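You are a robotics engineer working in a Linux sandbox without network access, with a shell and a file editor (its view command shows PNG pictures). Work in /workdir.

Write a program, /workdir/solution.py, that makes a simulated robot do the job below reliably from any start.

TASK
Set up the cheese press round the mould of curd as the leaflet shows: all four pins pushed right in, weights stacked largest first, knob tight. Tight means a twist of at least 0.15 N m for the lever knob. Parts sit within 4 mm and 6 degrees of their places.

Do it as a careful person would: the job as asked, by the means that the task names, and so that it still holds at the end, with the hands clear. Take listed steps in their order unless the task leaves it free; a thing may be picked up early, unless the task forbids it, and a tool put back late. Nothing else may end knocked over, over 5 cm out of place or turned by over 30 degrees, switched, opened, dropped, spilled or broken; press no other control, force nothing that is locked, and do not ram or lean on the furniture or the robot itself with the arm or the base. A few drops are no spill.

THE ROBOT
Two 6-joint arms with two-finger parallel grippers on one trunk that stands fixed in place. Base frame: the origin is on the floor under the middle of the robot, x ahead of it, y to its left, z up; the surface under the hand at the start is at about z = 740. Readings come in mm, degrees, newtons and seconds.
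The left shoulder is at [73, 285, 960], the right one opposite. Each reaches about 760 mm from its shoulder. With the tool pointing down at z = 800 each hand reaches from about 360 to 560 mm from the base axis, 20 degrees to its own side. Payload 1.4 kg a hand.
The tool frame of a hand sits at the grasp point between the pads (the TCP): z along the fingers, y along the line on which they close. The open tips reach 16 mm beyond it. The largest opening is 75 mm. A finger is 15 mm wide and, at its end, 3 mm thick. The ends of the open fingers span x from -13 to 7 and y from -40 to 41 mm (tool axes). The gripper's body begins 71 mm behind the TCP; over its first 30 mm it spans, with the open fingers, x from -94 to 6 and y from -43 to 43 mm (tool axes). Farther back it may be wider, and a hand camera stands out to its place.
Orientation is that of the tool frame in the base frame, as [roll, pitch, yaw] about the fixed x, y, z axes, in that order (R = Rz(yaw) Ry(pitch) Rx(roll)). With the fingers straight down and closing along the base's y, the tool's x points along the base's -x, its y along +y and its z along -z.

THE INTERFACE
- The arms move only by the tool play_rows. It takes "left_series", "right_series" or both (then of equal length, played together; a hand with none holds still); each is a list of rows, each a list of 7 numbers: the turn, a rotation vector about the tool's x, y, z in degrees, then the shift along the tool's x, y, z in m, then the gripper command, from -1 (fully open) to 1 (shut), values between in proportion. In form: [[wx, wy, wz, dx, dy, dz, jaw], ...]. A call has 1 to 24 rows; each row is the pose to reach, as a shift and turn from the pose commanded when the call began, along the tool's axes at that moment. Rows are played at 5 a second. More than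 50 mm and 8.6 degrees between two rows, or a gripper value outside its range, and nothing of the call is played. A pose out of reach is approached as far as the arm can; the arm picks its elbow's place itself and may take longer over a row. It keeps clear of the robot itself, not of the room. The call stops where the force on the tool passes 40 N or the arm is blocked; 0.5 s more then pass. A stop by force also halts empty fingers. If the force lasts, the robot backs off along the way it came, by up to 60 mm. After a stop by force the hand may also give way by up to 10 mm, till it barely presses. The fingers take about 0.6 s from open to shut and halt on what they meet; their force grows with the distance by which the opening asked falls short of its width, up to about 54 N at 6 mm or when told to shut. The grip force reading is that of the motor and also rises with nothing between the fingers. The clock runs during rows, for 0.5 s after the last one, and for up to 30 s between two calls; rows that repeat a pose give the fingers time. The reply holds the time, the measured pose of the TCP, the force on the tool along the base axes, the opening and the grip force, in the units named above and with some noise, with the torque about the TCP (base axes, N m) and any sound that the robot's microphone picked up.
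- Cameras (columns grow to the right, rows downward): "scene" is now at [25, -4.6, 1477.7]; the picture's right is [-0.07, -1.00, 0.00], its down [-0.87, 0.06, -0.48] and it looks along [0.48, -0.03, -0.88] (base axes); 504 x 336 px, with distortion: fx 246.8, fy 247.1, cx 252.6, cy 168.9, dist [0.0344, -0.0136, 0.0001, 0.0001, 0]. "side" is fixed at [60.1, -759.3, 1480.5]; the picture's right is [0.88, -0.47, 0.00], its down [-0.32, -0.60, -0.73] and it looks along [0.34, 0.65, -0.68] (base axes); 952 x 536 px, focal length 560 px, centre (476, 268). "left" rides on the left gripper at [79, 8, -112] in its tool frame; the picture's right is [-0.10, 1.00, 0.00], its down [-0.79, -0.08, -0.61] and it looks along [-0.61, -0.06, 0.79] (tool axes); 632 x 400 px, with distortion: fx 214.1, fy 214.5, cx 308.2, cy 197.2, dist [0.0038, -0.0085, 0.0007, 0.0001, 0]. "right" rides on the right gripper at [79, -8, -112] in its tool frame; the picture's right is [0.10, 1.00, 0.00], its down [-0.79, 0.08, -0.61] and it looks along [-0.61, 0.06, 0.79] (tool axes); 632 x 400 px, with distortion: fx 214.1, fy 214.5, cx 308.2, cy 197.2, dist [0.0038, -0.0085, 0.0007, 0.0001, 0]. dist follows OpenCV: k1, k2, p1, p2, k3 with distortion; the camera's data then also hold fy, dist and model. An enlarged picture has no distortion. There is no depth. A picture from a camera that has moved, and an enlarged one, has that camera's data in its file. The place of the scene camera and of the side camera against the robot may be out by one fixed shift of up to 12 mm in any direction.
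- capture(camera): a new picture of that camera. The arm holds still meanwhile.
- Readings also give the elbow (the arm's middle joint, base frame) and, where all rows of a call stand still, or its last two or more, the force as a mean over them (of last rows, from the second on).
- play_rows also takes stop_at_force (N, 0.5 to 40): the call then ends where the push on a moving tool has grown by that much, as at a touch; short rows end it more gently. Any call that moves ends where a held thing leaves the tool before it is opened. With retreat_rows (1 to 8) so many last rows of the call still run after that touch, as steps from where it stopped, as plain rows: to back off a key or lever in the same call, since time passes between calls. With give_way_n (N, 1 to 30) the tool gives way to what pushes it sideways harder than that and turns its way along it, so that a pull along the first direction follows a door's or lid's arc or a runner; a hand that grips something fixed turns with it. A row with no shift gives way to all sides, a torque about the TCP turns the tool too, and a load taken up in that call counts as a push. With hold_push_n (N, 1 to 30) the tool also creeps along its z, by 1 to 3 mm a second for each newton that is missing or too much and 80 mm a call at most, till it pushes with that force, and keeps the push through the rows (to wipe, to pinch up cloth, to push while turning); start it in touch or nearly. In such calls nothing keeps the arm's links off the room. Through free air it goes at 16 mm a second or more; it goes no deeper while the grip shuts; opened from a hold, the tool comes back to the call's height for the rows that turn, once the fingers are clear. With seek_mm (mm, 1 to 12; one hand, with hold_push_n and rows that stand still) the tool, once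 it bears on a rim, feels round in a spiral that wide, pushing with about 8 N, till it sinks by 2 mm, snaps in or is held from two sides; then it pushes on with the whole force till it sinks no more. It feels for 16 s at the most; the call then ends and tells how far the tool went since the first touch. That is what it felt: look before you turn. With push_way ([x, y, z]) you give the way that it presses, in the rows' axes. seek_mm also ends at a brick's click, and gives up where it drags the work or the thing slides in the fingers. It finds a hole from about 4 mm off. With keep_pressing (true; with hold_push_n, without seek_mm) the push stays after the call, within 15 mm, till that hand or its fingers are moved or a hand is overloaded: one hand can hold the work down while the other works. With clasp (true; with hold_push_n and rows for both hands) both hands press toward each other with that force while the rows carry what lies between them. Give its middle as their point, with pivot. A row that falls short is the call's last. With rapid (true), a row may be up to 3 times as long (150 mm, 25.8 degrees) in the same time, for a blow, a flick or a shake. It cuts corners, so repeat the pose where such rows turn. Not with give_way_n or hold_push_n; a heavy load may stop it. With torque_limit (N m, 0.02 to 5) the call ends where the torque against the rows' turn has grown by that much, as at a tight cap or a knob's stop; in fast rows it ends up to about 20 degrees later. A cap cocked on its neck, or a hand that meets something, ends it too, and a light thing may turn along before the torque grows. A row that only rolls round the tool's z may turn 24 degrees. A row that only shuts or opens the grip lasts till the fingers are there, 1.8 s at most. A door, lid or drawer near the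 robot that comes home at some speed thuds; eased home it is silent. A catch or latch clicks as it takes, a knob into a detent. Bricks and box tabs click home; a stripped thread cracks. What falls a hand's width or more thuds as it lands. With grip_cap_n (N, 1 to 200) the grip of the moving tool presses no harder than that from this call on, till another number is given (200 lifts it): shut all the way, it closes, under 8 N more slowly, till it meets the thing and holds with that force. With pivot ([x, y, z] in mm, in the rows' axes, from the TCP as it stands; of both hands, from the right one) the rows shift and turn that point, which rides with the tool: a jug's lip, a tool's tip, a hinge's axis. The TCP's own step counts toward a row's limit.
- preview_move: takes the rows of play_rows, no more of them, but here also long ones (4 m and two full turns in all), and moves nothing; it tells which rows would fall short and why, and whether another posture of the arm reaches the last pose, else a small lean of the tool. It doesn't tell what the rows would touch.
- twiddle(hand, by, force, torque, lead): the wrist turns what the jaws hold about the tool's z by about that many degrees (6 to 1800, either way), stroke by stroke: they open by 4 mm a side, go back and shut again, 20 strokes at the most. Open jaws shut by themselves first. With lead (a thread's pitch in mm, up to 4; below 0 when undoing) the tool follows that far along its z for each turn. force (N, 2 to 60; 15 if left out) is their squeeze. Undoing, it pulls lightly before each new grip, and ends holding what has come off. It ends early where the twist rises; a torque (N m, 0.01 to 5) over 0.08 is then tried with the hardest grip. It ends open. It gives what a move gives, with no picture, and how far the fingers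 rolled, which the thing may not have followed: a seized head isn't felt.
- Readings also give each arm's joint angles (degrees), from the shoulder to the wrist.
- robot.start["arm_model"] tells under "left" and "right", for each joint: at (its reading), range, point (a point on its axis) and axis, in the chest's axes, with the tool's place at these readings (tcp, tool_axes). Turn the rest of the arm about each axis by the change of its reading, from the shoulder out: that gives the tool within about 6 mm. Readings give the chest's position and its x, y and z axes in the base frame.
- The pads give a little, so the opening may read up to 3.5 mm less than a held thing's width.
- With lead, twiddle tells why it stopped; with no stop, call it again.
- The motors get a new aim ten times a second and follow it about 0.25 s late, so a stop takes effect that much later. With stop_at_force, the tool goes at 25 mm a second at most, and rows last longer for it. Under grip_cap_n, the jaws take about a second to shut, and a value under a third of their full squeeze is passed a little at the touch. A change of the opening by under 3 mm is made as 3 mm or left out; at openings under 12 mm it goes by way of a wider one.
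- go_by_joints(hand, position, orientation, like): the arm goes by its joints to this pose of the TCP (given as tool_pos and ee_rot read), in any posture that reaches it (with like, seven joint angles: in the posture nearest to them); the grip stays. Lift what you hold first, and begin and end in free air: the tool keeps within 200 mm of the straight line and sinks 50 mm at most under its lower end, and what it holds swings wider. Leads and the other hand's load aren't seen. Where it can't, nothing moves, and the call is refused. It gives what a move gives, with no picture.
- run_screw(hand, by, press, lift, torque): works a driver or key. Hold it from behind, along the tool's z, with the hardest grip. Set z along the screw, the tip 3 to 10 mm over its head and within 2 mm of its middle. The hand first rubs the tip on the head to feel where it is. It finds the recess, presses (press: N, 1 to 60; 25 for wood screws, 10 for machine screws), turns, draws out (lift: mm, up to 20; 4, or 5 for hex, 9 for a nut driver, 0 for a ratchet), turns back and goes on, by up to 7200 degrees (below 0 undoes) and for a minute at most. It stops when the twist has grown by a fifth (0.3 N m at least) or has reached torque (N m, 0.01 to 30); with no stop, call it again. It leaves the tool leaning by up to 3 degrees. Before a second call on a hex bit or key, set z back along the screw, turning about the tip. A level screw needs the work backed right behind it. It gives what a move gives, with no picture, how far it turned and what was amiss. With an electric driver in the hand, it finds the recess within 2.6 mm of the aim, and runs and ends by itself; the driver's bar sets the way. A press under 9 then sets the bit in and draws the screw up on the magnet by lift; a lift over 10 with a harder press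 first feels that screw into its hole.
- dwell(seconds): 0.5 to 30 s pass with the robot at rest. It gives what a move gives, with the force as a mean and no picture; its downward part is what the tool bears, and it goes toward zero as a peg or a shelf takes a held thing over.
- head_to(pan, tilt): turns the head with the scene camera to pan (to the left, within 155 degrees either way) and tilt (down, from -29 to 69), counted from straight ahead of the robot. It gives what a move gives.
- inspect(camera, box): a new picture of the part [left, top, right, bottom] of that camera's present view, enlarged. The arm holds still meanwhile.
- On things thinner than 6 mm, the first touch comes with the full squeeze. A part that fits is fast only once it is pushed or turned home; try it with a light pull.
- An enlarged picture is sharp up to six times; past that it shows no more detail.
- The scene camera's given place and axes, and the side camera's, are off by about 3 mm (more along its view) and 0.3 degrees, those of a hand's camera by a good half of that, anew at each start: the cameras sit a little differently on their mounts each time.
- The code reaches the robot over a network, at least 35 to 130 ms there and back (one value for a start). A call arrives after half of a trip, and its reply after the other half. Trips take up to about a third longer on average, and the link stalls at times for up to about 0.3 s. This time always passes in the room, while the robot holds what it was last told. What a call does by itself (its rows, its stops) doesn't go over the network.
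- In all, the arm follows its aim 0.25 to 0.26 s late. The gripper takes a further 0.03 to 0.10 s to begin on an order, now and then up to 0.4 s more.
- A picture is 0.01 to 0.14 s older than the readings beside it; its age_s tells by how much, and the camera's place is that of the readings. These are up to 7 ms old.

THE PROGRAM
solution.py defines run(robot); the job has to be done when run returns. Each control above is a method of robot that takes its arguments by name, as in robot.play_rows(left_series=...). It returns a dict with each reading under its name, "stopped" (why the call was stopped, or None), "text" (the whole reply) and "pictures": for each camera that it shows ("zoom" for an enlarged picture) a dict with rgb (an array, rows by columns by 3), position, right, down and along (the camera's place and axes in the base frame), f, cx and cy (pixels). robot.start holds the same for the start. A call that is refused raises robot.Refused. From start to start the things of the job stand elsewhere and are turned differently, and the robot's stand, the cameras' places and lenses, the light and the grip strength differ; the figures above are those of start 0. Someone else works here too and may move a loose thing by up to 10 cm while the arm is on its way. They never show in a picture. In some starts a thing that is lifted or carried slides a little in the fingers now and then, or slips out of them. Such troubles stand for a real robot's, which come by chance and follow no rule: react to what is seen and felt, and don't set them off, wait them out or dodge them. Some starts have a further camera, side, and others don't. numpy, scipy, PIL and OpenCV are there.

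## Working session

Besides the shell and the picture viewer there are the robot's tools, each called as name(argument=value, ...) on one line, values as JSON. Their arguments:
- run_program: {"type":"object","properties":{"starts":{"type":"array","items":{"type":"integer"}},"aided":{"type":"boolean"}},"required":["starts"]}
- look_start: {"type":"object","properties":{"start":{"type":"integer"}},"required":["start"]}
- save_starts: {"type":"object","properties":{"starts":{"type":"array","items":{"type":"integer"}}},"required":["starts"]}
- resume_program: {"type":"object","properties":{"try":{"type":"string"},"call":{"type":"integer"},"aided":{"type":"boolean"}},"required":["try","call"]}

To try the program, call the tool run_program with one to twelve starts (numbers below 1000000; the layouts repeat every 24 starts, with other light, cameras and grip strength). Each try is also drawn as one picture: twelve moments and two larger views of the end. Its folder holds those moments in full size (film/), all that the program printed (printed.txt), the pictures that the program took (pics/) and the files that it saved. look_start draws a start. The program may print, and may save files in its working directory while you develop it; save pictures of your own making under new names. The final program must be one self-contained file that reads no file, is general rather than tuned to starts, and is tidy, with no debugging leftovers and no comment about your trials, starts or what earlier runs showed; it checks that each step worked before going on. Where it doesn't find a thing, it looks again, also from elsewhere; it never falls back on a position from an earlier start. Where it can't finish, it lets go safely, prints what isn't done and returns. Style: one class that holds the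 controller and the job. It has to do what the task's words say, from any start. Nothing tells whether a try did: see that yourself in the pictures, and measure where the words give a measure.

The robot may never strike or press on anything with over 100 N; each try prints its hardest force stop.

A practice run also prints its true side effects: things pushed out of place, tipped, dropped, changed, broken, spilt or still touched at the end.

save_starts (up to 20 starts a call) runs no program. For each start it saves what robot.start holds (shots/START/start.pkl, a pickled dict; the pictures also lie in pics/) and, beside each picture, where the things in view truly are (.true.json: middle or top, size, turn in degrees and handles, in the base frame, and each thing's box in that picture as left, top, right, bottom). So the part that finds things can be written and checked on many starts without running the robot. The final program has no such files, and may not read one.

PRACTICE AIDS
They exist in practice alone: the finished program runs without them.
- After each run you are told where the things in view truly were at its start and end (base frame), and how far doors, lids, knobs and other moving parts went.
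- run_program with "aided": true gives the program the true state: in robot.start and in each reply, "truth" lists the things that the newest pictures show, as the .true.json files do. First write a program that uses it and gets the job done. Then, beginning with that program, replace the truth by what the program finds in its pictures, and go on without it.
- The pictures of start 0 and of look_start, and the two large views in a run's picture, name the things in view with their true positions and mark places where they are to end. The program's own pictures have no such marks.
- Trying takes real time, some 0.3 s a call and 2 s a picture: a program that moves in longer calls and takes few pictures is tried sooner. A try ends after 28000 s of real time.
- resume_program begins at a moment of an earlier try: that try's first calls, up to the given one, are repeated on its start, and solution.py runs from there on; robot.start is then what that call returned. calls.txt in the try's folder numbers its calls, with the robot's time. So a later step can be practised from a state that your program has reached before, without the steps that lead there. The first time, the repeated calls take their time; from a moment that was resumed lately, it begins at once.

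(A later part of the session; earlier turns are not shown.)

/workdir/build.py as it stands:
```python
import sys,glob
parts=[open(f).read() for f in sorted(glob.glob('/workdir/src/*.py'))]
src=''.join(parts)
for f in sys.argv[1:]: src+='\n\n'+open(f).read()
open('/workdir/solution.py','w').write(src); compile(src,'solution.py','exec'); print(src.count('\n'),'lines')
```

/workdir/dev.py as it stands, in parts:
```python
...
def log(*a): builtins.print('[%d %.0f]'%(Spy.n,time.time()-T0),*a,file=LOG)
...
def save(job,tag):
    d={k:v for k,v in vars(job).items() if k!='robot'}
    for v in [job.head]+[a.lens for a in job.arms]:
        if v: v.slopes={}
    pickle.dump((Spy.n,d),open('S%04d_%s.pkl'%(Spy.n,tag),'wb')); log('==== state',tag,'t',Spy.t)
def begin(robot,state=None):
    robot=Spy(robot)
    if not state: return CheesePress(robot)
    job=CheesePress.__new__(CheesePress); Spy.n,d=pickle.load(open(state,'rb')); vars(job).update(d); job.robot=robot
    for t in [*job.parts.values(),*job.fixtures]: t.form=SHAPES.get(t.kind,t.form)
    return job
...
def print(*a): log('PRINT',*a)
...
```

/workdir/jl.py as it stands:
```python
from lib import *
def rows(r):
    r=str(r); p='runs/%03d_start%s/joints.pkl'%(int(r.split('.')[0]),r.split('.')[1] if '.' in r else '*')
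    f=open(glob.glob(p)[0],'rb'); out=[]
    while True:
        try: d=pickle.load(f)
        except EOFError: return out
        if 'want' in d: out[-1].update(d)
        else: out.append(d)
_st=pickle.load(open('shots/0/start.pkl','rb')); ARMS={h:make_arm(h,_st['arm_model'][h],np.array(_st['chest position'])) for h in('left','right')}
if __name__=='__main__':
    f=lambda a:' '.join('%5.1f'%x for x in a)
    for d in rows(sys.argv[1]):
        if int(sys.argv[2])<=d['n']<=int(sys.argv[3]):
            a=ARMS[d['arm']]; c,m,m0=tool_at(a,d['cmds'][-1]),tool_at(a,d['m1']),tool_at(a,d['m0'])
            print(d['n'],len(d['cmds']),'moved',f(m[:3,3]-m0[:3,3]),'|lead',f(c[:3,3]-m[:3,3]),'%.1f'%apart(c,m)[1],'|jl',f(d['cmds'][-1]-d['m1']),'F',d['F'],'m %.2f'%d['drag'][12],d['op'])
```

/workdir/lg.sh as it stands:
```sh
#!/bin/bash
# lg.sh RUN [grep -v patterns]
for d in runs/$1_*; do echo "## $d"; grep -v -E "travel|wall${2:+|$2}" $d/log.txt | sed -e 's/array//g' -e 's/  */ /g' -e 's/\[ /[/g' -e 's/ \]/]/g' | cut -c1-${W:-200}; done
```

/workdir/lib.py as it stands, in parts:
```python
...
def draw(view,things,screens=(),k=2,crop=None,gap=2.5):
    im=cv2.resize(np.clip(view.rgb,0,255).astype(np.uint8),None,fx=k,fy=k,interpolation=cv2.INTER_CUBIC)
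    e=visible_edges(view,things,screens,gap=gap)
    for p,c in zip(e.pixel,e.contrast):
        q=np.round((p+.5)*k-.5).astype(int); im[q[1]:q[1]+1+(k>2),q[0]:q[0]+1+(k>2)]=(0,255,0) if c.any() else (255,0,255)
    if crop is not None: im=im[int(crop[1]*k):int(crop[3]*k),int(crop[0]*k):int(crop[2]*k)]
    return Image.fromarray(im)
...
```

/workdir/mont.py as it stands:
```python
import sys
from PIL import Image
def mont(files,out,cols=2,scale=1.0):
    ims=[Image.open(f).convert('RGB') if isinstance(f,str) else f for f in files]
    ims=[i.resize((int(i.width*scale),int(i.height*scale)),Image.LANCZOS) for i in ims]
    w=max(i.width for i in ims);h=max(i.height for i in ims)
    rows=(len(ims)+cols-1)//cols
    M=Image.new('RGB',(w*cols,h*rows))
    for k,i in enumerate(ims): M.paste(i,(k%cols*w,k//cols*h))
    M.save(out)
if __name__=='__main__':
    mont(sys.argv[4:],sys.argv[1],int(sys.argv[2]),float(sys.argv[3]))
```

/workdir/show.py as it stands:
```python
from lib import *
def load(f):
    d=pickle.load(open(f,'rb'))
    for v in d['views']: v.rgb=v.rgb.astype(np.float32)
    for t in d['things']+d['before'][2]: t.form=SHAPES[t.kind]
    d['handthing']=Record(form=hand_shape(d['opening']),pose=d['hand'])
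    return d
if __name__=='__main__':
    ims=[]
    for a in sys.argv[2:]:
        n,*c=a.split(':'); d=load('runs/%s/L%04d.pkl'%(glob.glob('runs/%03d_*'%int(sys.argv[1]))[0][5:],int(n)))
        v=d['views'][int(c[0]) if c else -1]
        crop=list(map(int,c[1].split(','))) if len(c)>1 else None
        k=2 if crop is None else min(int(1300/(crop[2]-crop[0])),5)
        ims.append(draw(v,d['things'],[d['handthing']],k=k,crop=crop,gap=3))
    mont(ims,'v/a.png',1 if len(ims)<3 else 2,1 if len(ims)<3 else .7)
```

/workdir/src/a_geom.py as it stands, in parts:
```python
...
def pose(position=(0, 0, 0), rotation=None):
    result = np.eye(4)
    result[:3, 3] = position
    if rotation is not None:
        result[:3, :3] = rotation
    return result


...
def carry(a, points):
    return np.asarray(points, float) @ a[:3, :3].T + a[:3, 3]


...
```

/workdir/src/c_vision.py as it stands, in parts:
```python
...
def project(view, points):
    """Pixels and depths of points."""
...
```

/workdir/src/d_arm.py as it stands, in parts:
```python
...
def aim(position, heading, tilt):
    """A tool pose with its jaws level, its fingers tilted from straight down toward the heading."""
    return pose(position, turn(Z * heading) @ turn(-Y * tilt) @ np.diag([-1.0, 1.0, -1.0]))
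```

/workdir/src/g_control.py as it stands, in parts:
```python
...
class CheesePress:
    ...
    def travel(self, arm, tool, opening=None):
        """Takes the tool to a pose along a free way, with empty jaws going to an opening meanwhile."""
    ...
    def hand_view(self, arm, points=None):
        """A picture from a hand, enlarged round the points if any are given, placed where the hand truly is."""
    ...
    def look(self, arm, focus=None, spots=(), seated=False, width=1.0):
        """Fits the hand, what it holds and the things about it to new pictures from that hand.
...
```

View /workdir/v/a.png

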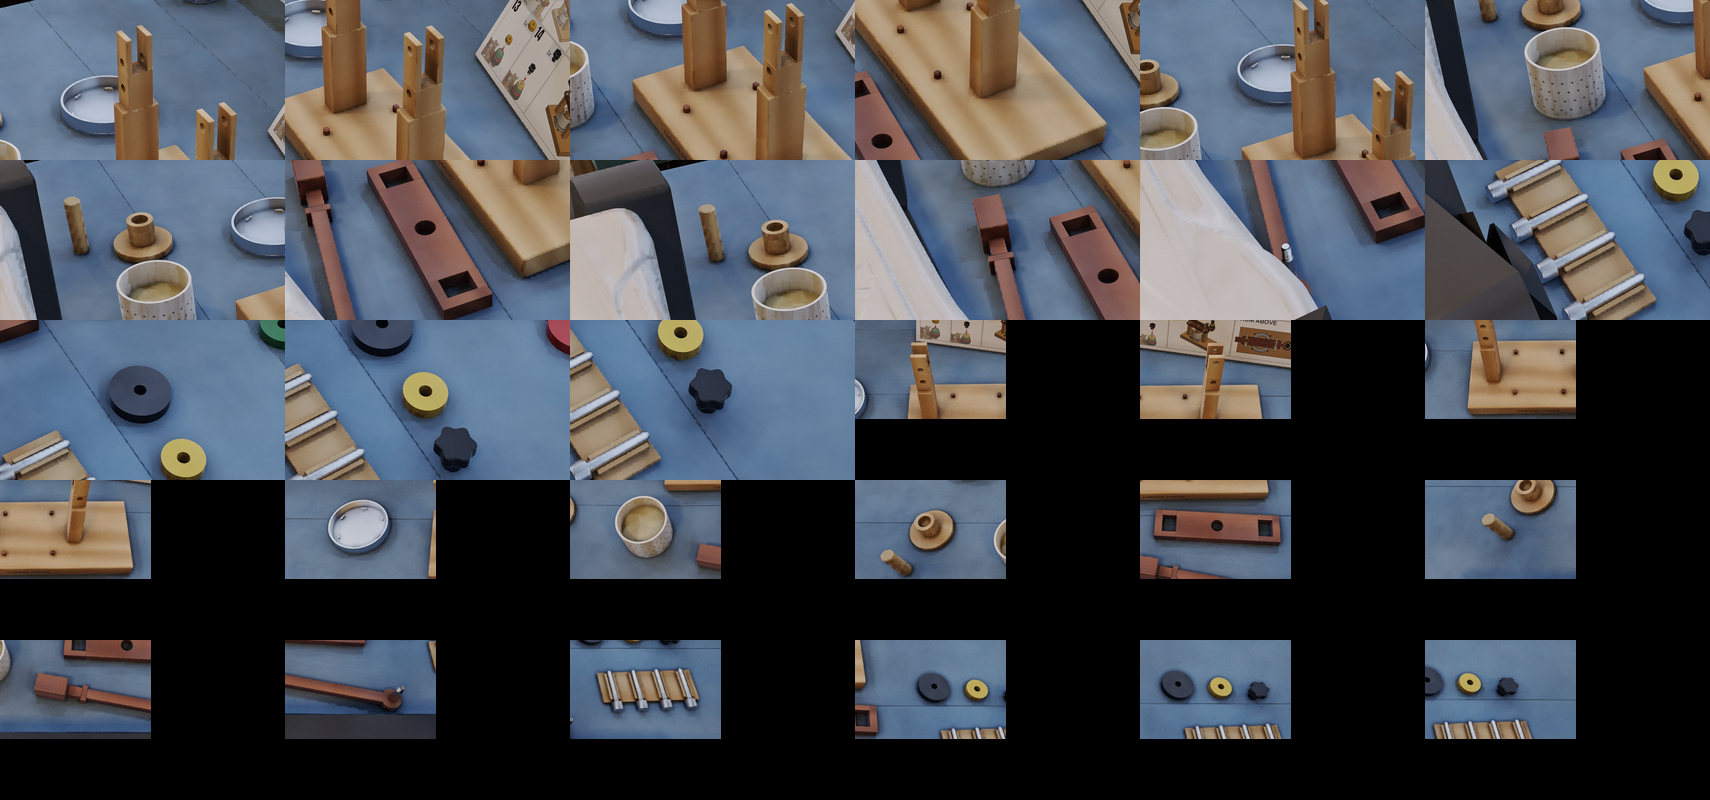

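```bash
cd /workdir && ls runs/006_start0 runs/007_start0 runs/006_start0/pics runs/007_start0/pics | grep -v json | tr '\n' ' ' | cut -c1-1500; for r in 001 002; do ls -d runs/${r}* ; done; grep -l -i "leaflet" runs/0{0,1}*/solution.py | head; for d in runs/01[3-9]* runs/02*; do echo -n "$d:$(ls $d/pics 2>/dev/null | grep -c zoom.png) "; done
```

```text
runs/006_start0: calls.txt film film.png pics printed.txt solution.py  runs/006_start0/pics: 000_left.png 000_right.png 000_scene.png 000_side.png 015_scene.png  runs/007_start0: calls.txt film film.png log.pkl pics printed.txt solution.py  runs/007_start0/pics: 000_left.png 000_right.png 000_scene.png 000_side.png 
runs/012_start1/solution.py
runs/012_start10/solution.py
runs/012_start20/solution.py
runs/012_start22/solution.py
runs/013_start1/solution.py
runs/013_start10/solution.py
runs/013_start20/solution.py
runs/014_start0/solution.py
runs/015_start0/solution.py
runs/016_start0/solution.py
runs/013_start1:3 runs/013_start10:3 runs/013_start20:3 runs/014_start0:3 runs/015_start0:1 runs/016_start0:2 runs/017_start0:4 runs/018_start0:16 runs/019_start0:2 runs/020_start0:0 runs/021_start0:71 runs/022_start0:16 runs/023_start0:9 runs/024_start0:10 runs/025_start0:3 runs/026_start1:3 runs/026_start10:3 runs/026_start6:3 runs/027_start0:11 runs/028_start0:1 runs/029_start0:2 ls: cannot access 'runs/001*': No such file or directory
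ls: cannot access 'runs/002*': No such file or directory
```

```bash
cd /workdir && cat > d7.py <<'E'
def run(robot):
    job=begin(robot,'/workdir/runs/014_start0/S0008_pan.pkl')
    arm=job.arms[1]
    try:
        leaf=[t for t in job.fixtures if t.kind=='leaflet'][0]
        job.travel(arm,aim((500,-200,900),25,55),75)
        job.look(arm)
        for k,(y,z) in enumerate(((-140,45),(-35,45),(-175,195),(-35,125))):
            p=carry(leaf.pose,[(140*z/263+d,y+e,z+d*1.9) for d in(-20,20) for e in(-50,50)])
            v=job.hand_view(arm,p); Image.fromarray(v.rgb.astype(np.uint8)).save('leaf%d.png'%k)
    except Exception: log(traceback.format_exc())
E
python build.py dev.py d7.py
```

```text
1929 lines
```

resume_program(try="014_start0", call=8)

```text
start 0: the program ran to its end; ended at 20 s after 6 calls; force stops 0; side effects: none; picture: runs/038_start0/film.png
truly, at the start (base frame, mm): press frame middle [471.0, -17.0, 850.0], turned -89.0 degrees; whey pan middle [515.0, 291.0, 750.0], turned -121.0 degrees; cheese mould middle [308.0, 165.0, 775.0], turned 63.0 degrees; follower disc middle [348.0, 341.0, 761.0], turned 83.0 degrees; guide bar middle [337.0, -82.0, 749.0], turned -93.0 degrees; plunger rod middle [274.0, 372.0, 777.0], turned -44.0 degrees; press lever middle [236.0, -82.0, 781.0], turned -100.0 degrees; steel pin middle [281.0, -327.0, 749.0], turned -88.0 degrees; steel pin middle [283.0, -369.0, 749.0], turned -88.0 degrees; steel pin middle [285.0, -410.0, 749.0], turned -88.0 degrees; steel pin middle [286.0, -452.0, 749.0], turned -88.0 degrees; black weight middle [399.0, -308.0, 746.0], turned -76.0 degrees; red weight middle [552.0, -390.0, 746.0], turned -73.0 degrees; green weight middle [561.0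, -304.0, 746.0], turned -122.0 degrees; yellow weight middle [394.0, -385.0, 746.0], turned -98.0 degrees; lever knob middle [381.0, -446.0, 754.0], turned -92.0 degrees
truly, at the end (base frame, mm): press frame middle [471.0, -17.0, 850.0], turned -89.0 degrees; whey pan middle [515.0, 291.0, 750.0], turned -121.0 degrees; cheese mould middle [308.0, 165.0, 775.0], turned 63.0 degrees; follower disc middle [348.0, 341.0, 761.0], turned 83.0 degrees; guide bar middle [337.0, -82.0, 749.0], turned -93.0 degrees; plunger rod middle [274.0, 372.0, 777.0], turned -44.0 degrees; press lever middle [236.0, -82.0, 781.0], turned -100.0 degrees; steel pin middle [281.0, -327.0, 749.0], turned -88.0 degrees; steel pin middle [283.0, -369.0, 749.0], turned -88.0 degrees; steel pin middle [285.0, -410.0, 749.0], turned -88.0 degrees; steel pin middle [286.0, -452.0, 749.0], turned -88.0 degrees; black weight middle [399.0, -308.0, 746.0], turned -76.0 degrees; red weight middle [552.0, -390.0, 746.0], turned -73.0 degrees; green weight middle [561.0, -304.0, 746.0], turned -122.0 degrees; yellow weight middle [394.0, -385.0, 746.0], turned -98.0 degrees; lever knob middle [381.0, -446.0, 754.0], turned -92.0 degrees
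```

```bash
cd /workdir && ./lg.sh 038 look; python mont.py v/a.png 2 1 runs/038_start0/leaf?.png
```

```text
## runs/038_start0
```

View /workdir/v/a.png

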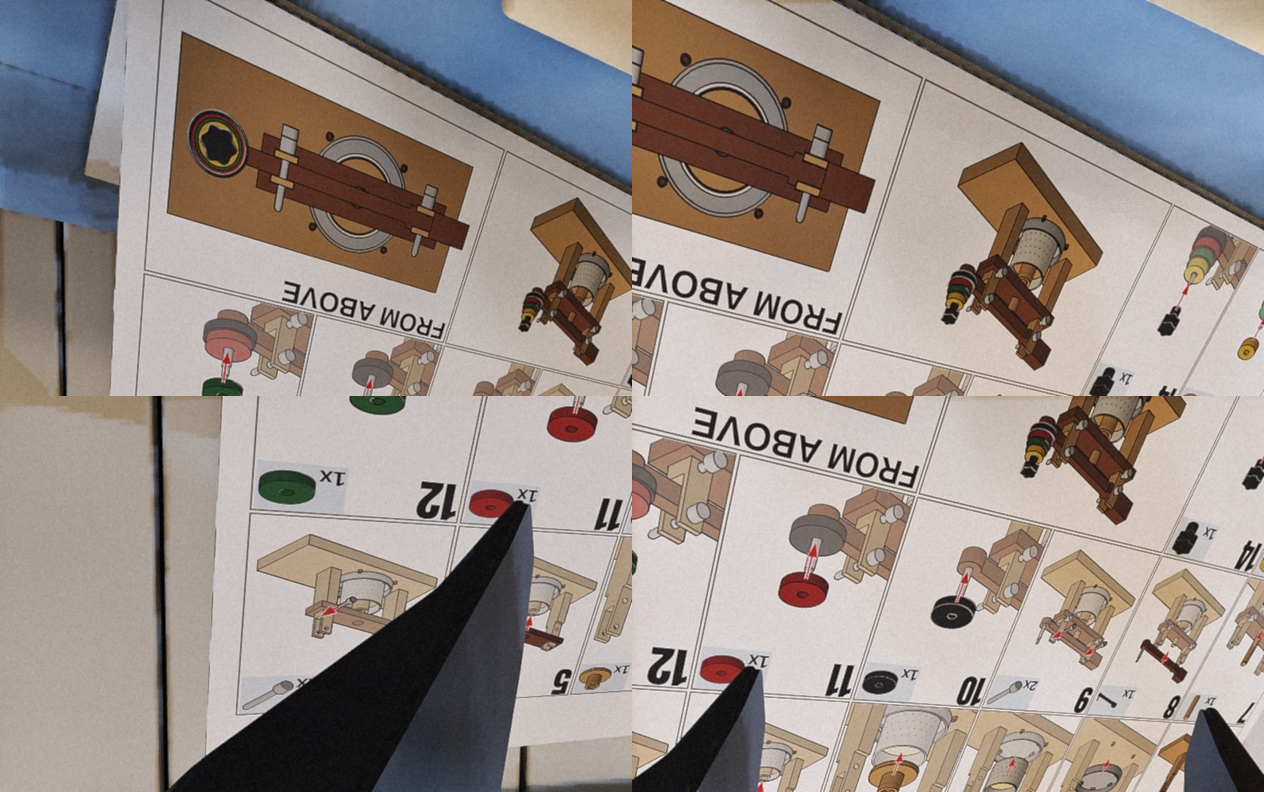

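```bash
cd /workdir && cat > t24.py <<'E'
from jl import *
f=lambda a:' '.join('%5.2f'%x for x in a)
for d in rows('35.28'):
    if 150<=d['n']<=158 and 'want' in d: print(d['n'],'ask',f(np.clip(d['want']-d['m0'],-9,9)),'|err',f(d['m1']-d['want']),'|lead',f(d['cmds'][-1]-d['m1']),d['m1'].round())
E
OMP_NUM_THREADS=1 python t24.py; ls runs/035_start28/film | tr '\n' ' '; python - <<'E'
from PIL import Image
a=Image.open('/workdir/runs/035_start28/film.png'); print(a.size); a.crop((0,600,1280,1000)).save('/workdir/v/b.png')
E
python mont.py v/a.png 1 1 v/b.png runs/035_start28/L0154.jpg
```

```text
150 ask  9.00  9.00 -9.00  9.00 -9.00  9.00 |err -0.06 -1.08  0.67  0.15  0.55 -0.12 |lead  0.29  1.66 -2.06  1.07 -1.01  0.56 [ 49.  53.  31.  88. -29.  65.]
152 ask -3.21  4.77 -9.00  5.01  5.82 -1.61 |err -0.10 -0.33 -0.38 -0.62 -0.41 -0.18 |lead -0.45  1.93 -1.62 -0.15  0.64 -0.47 [ 46.  57.  21.  93. -23.  63.]
155 ask -0.97  2.27 -3.11  1.75  0.76 -1.68 |err  0.15 -0.61  0.63 -0.02 -0.15  0.16 |lead -0.62  2.47 -2.32 -0.18  0.76 -0.64 [ 45.  59.  18.  94. -23.  62.]
156 ask -0.14  0.63 -0.64  0.01  0.11 -0.19 |err  0.18  0.04 -0.27  0.51 -0.03  0.05 |lead -0.73  2.19 -1.80 -0.70  0.73 -0.63 [ 45.  59.  17.  95. -22.  62.]
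158 ask  0.52 -2.03  3.67 -1.01 -0.86  1.06 |err -0.43  0.85 -0.28 -2.01 -1.77 -0.10 |lead -0.90 -1.06  0.45  0.90  0.93 -0.49 [ 44.  59.  19.  92. -24.  61.]
00_0s.png 01_11s.png 02_60s.png 03_81s.png 04_99s.png 05_117s.png 06_142s.png 07_175s.png 08_211s.png 09_253s.png 10_302s.png 11_351s.png (1280, 1000)
```

View /workdir/v/a.png

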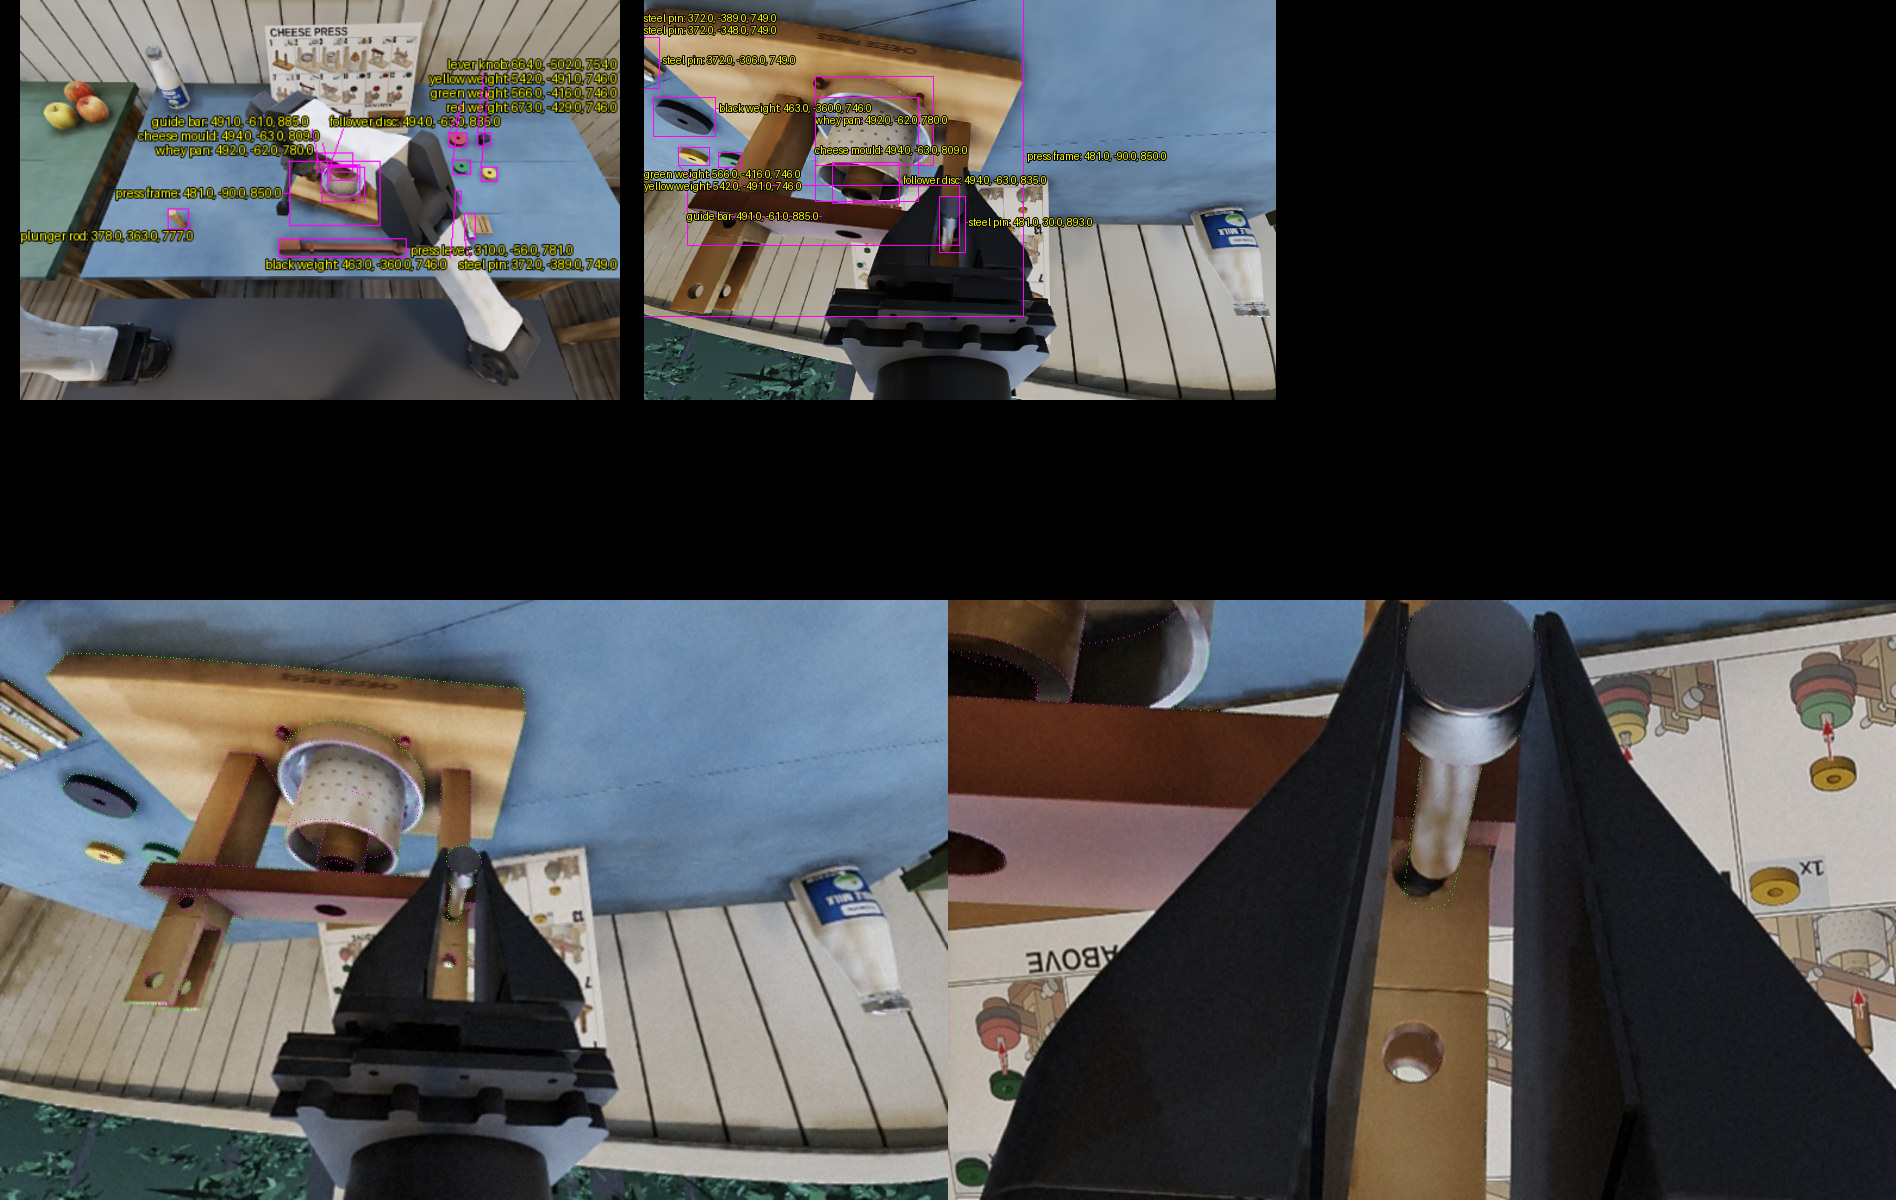

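```bash
cd /workdir && cat > t25.py <<'E'
from show import *
out=[]
for f in sorted(glob.glob('runs/035_start32/L*.pkl')+glob.glob('runs/035_start28/L*.pkl')+glob.glob('runs/030_start0/L*.pkl')+glob.glob('runs/025_start0/L*.pkl')):
    d=load(f)
    if not (d['held'] or '').startswith('pin') or not d['truth']: continue
    p=[t for t in d['things'] if t.name==d['held']][0]
    T=[t for t in d['truth'] if 'pin' in t['name']]
    if not T: continue
    t=min(T,key=lambda t:np.linalg.norm(t['centre']-p.pose[:3,3]))
    b=[x for x in d['before'][2] if x.name==d['held']][0]
    print(f[5:-4],len(d['views']),'pitch before %.1f after %.1f'%(np.degrees(np.arcsin(b.pose[2,0])),np.degrees(np.arcsin(p.pose[2,0]))),'true',t['tilt'],t['foot_top_z'],'err',p.pose[:3,3]-t['centre'])
    if len(d['views'])>1:
        v=d['views'][-1]; c=project(v,carry(p.pose,(5,0,0)))[0]
        out.append(draw(v,d['things'],[d['handthing']],k=2,crop=[c[0]-70,max(c[1]-140,0),c[0]+70,max(c[1]-140,0)+230],gap=3))
mont(out[:10],'v/a.png',5,1)
E
OMP_NUM_THREADS=1 python t25.py
```

```text
030_start0/L0124 1 pitch before -0.0 after 0.2 true 90 [797.0, 815.0] err [-6.75 -0.28  0.96]
030_start0/L0127 1 pitch before 0.6 after 1.0 true 90 [892.0, 911.0] err [-2.9   1.44 -1.89]
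030_start0/L0130 2 pitch before 0.3 after 0.3 true 89 [891.0, 910.0] err [-3.29  0.67 -1.84]
030_start0/L0149 1 pitch before -0.0 after 0.5 true 91 [798.0, 817.0] err [-8.48 -1.52 -0.26]
030_start0/L0151 1 pitch before -3.6 after -4.0 true 86 [768.0, 791.0] err [-8.21 -3.16 -0.97]
030_start0/L0164 1 pitch before -3.9 after -3.3 true 86 [791.0, 813.0] err [-7.   -4.46  0.65]
030_start0/L0166 1 pitch before -0.8 after -0.4 true 90 [883.0, 901.0] err [-5.9   0.11 -0.6 ]
030_start0/L0169 2 pitch before 0.2 after 0.5 true 90 [890.0, 908.0] err [-6.39 -0.61 -0.08]
030_start0/L0239 1 pitch before 0.9 after 1.2 true 91 [799.0, 820.0] err [-9.91 -1.68  0.16]
030_start0/L0241 1 pitch before -3.9 after -4.4 true 86 [764.0, 789.0] err [-8.85 -1.43 -1.42]
030_start0/L0268 1 pitch before -4.4 after -4.5 true 86 [785.0, 807.0] err [-10.98  -0.94  -0.44]
030_start0/L0270 1 pitch before 0.0 after -0.3 true 90 [919.0, 937.0] err [-9.77 -1.32 -0.54]
030_start0/L0273 2 pitch before -0.1 after -0.3 true 90 [919.0, 936.0] err [-9.17 -1.15 -1.14]
030_start0/L0295 1 pitch before 0.0 after 2.4 true 90 [797.0, 817.0] err [-6.28 -1.54 -4.03]
030_start0/L0297 1 pitch before -3.7 after -3.9 true 84 [770.0, 797.0] err [-5.9  -1.97 -5.44]
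030_start0/L0310 1 pitch before -4.0 after -4.4 true 86 [795.0, 816.0] err [-9.45 -0.34  0.31]
030_start0/L0312 1 pitch before -0.4 after -0.5 true 90 [934.0, 950.0] err [-9.26 -1.21  0.7 ]
030_start0/L0315 2 pitch before -0.2 after -0.3 true 91 [938.0, 955.0] err [-8.09 -0.86  0.77]
035_start28/L0148 1 pitch before -0.2 after -0.0 true 90 [796.0, 815.0] err [-2.65  1.14 -0.8 ]
035_start28/L0151 1 pitch before 0.2 after 5.3 true 91 [891.0, 911.0] err [-5.01  2.7   1.42]
035_start28/L0154 2 pitch before 0.8 after 1.0 true 87 [892.0, 914.0] err [-5.39  1.23  1.1 ]
035_start32/L0143 1 pitch before -0.5 after 0.2 true 90 [797.0, 815.0] err [ 3.42 -7.09 -0.74]
035_start32/L0145 1 pitch before -4.6 after -5.1 true 85 [766.0, 789.0] err [ 3.68 -6.26 -0.8 ]
035_start32/L0162 1 pitch before -6.6 after -5.8 true 84 [775.0, 800.0] err [ 4.75 -7.37 -0.54]
035_start32/L0164 1 pitch before 1.3 after 1.6 true 91 [895.0, 916.0] err [ 6.36 -6.45  0.15]
035_start32/L0167 2 pitch before -2.0 after -1.6 true 87 [875.0, 897.0] err [ 6.49 -6.11 -0.65]
035_start32/L0188 1 pitch before -0.5 after -0.2 true 90 [794.0, 814.0] err [ 4.41 -6.85 -1.71]
035_start32/L0190 1 pitch before -4.0 after -4.1 true 86 [766.0, 790.0] err [ 3.62 -7.24 -1.48]
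035_start32/L0205 1 pitch before -5.9 after -19.9 true 84 [776.0, 802.0] err [  5.7  -10.15   4.15]
035_start32/L0207 1 pitch before 0.1 after 13.6 true 104 [877.0, 914.0] err [10.3  -9.22 -1.92]
035_start32/L0210 2 pitch before -0.5 after 0.5 true 90 [885.0, 905.0] err [10.1  -5.03 -1.49]
035_start32/L0278 1 pitch before -0.3 after 0.2 true 90 [794.0, 812.0] err [ 3.63 -7.11 -0.17]
035_start32/L0280 1 pitch before -4.4 after -4.3 true 85 [766.0, 789.0] err [ 3.29 -7.84 -0.17]
035_start32/L0295 1 pitch before -4.6 after -3.8 true 86 [785.0, 808.0] err [ 3.79 -7.56 -0.34]
035_start32/L0297 1 pitch before 0.5 after 0.5 true 90 [922.0, 940.0] err [ 6.02 -6.88 -0.52]
035_start32/L0300 2 pitch before -1.7 after -2.1 true 88 [911.0, 932.0] err [ 5.84 -6.41 -0.52]
035_start32/L0319 1 pitch before -0.6 after -1.3 true 89 [790.0, 808.0] err [ 4.71 -7.6  -1.59]
035_start32/L0321 1 pitch before -4.3 after -9.2 true 86 [767.0, 790.0] err [ 5.44 -8.74 -7.55]
035_start32/L0334 1 pitch before -3.7 after -4.3 true 86 [794.0, 814.0] err [ 4.61 -5.75 -0.52]
035_start32/L0336 1 pitch before -1.2 after -1.2 true 89 [931.0, 948.0] err [ 4.05 -6.62  0.65]
035_start32/L0339 2 pitch before -0.1 after 1.7 true 90 [939.0, 956.0] err [ 7.11 -6.29 -0.18]
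```

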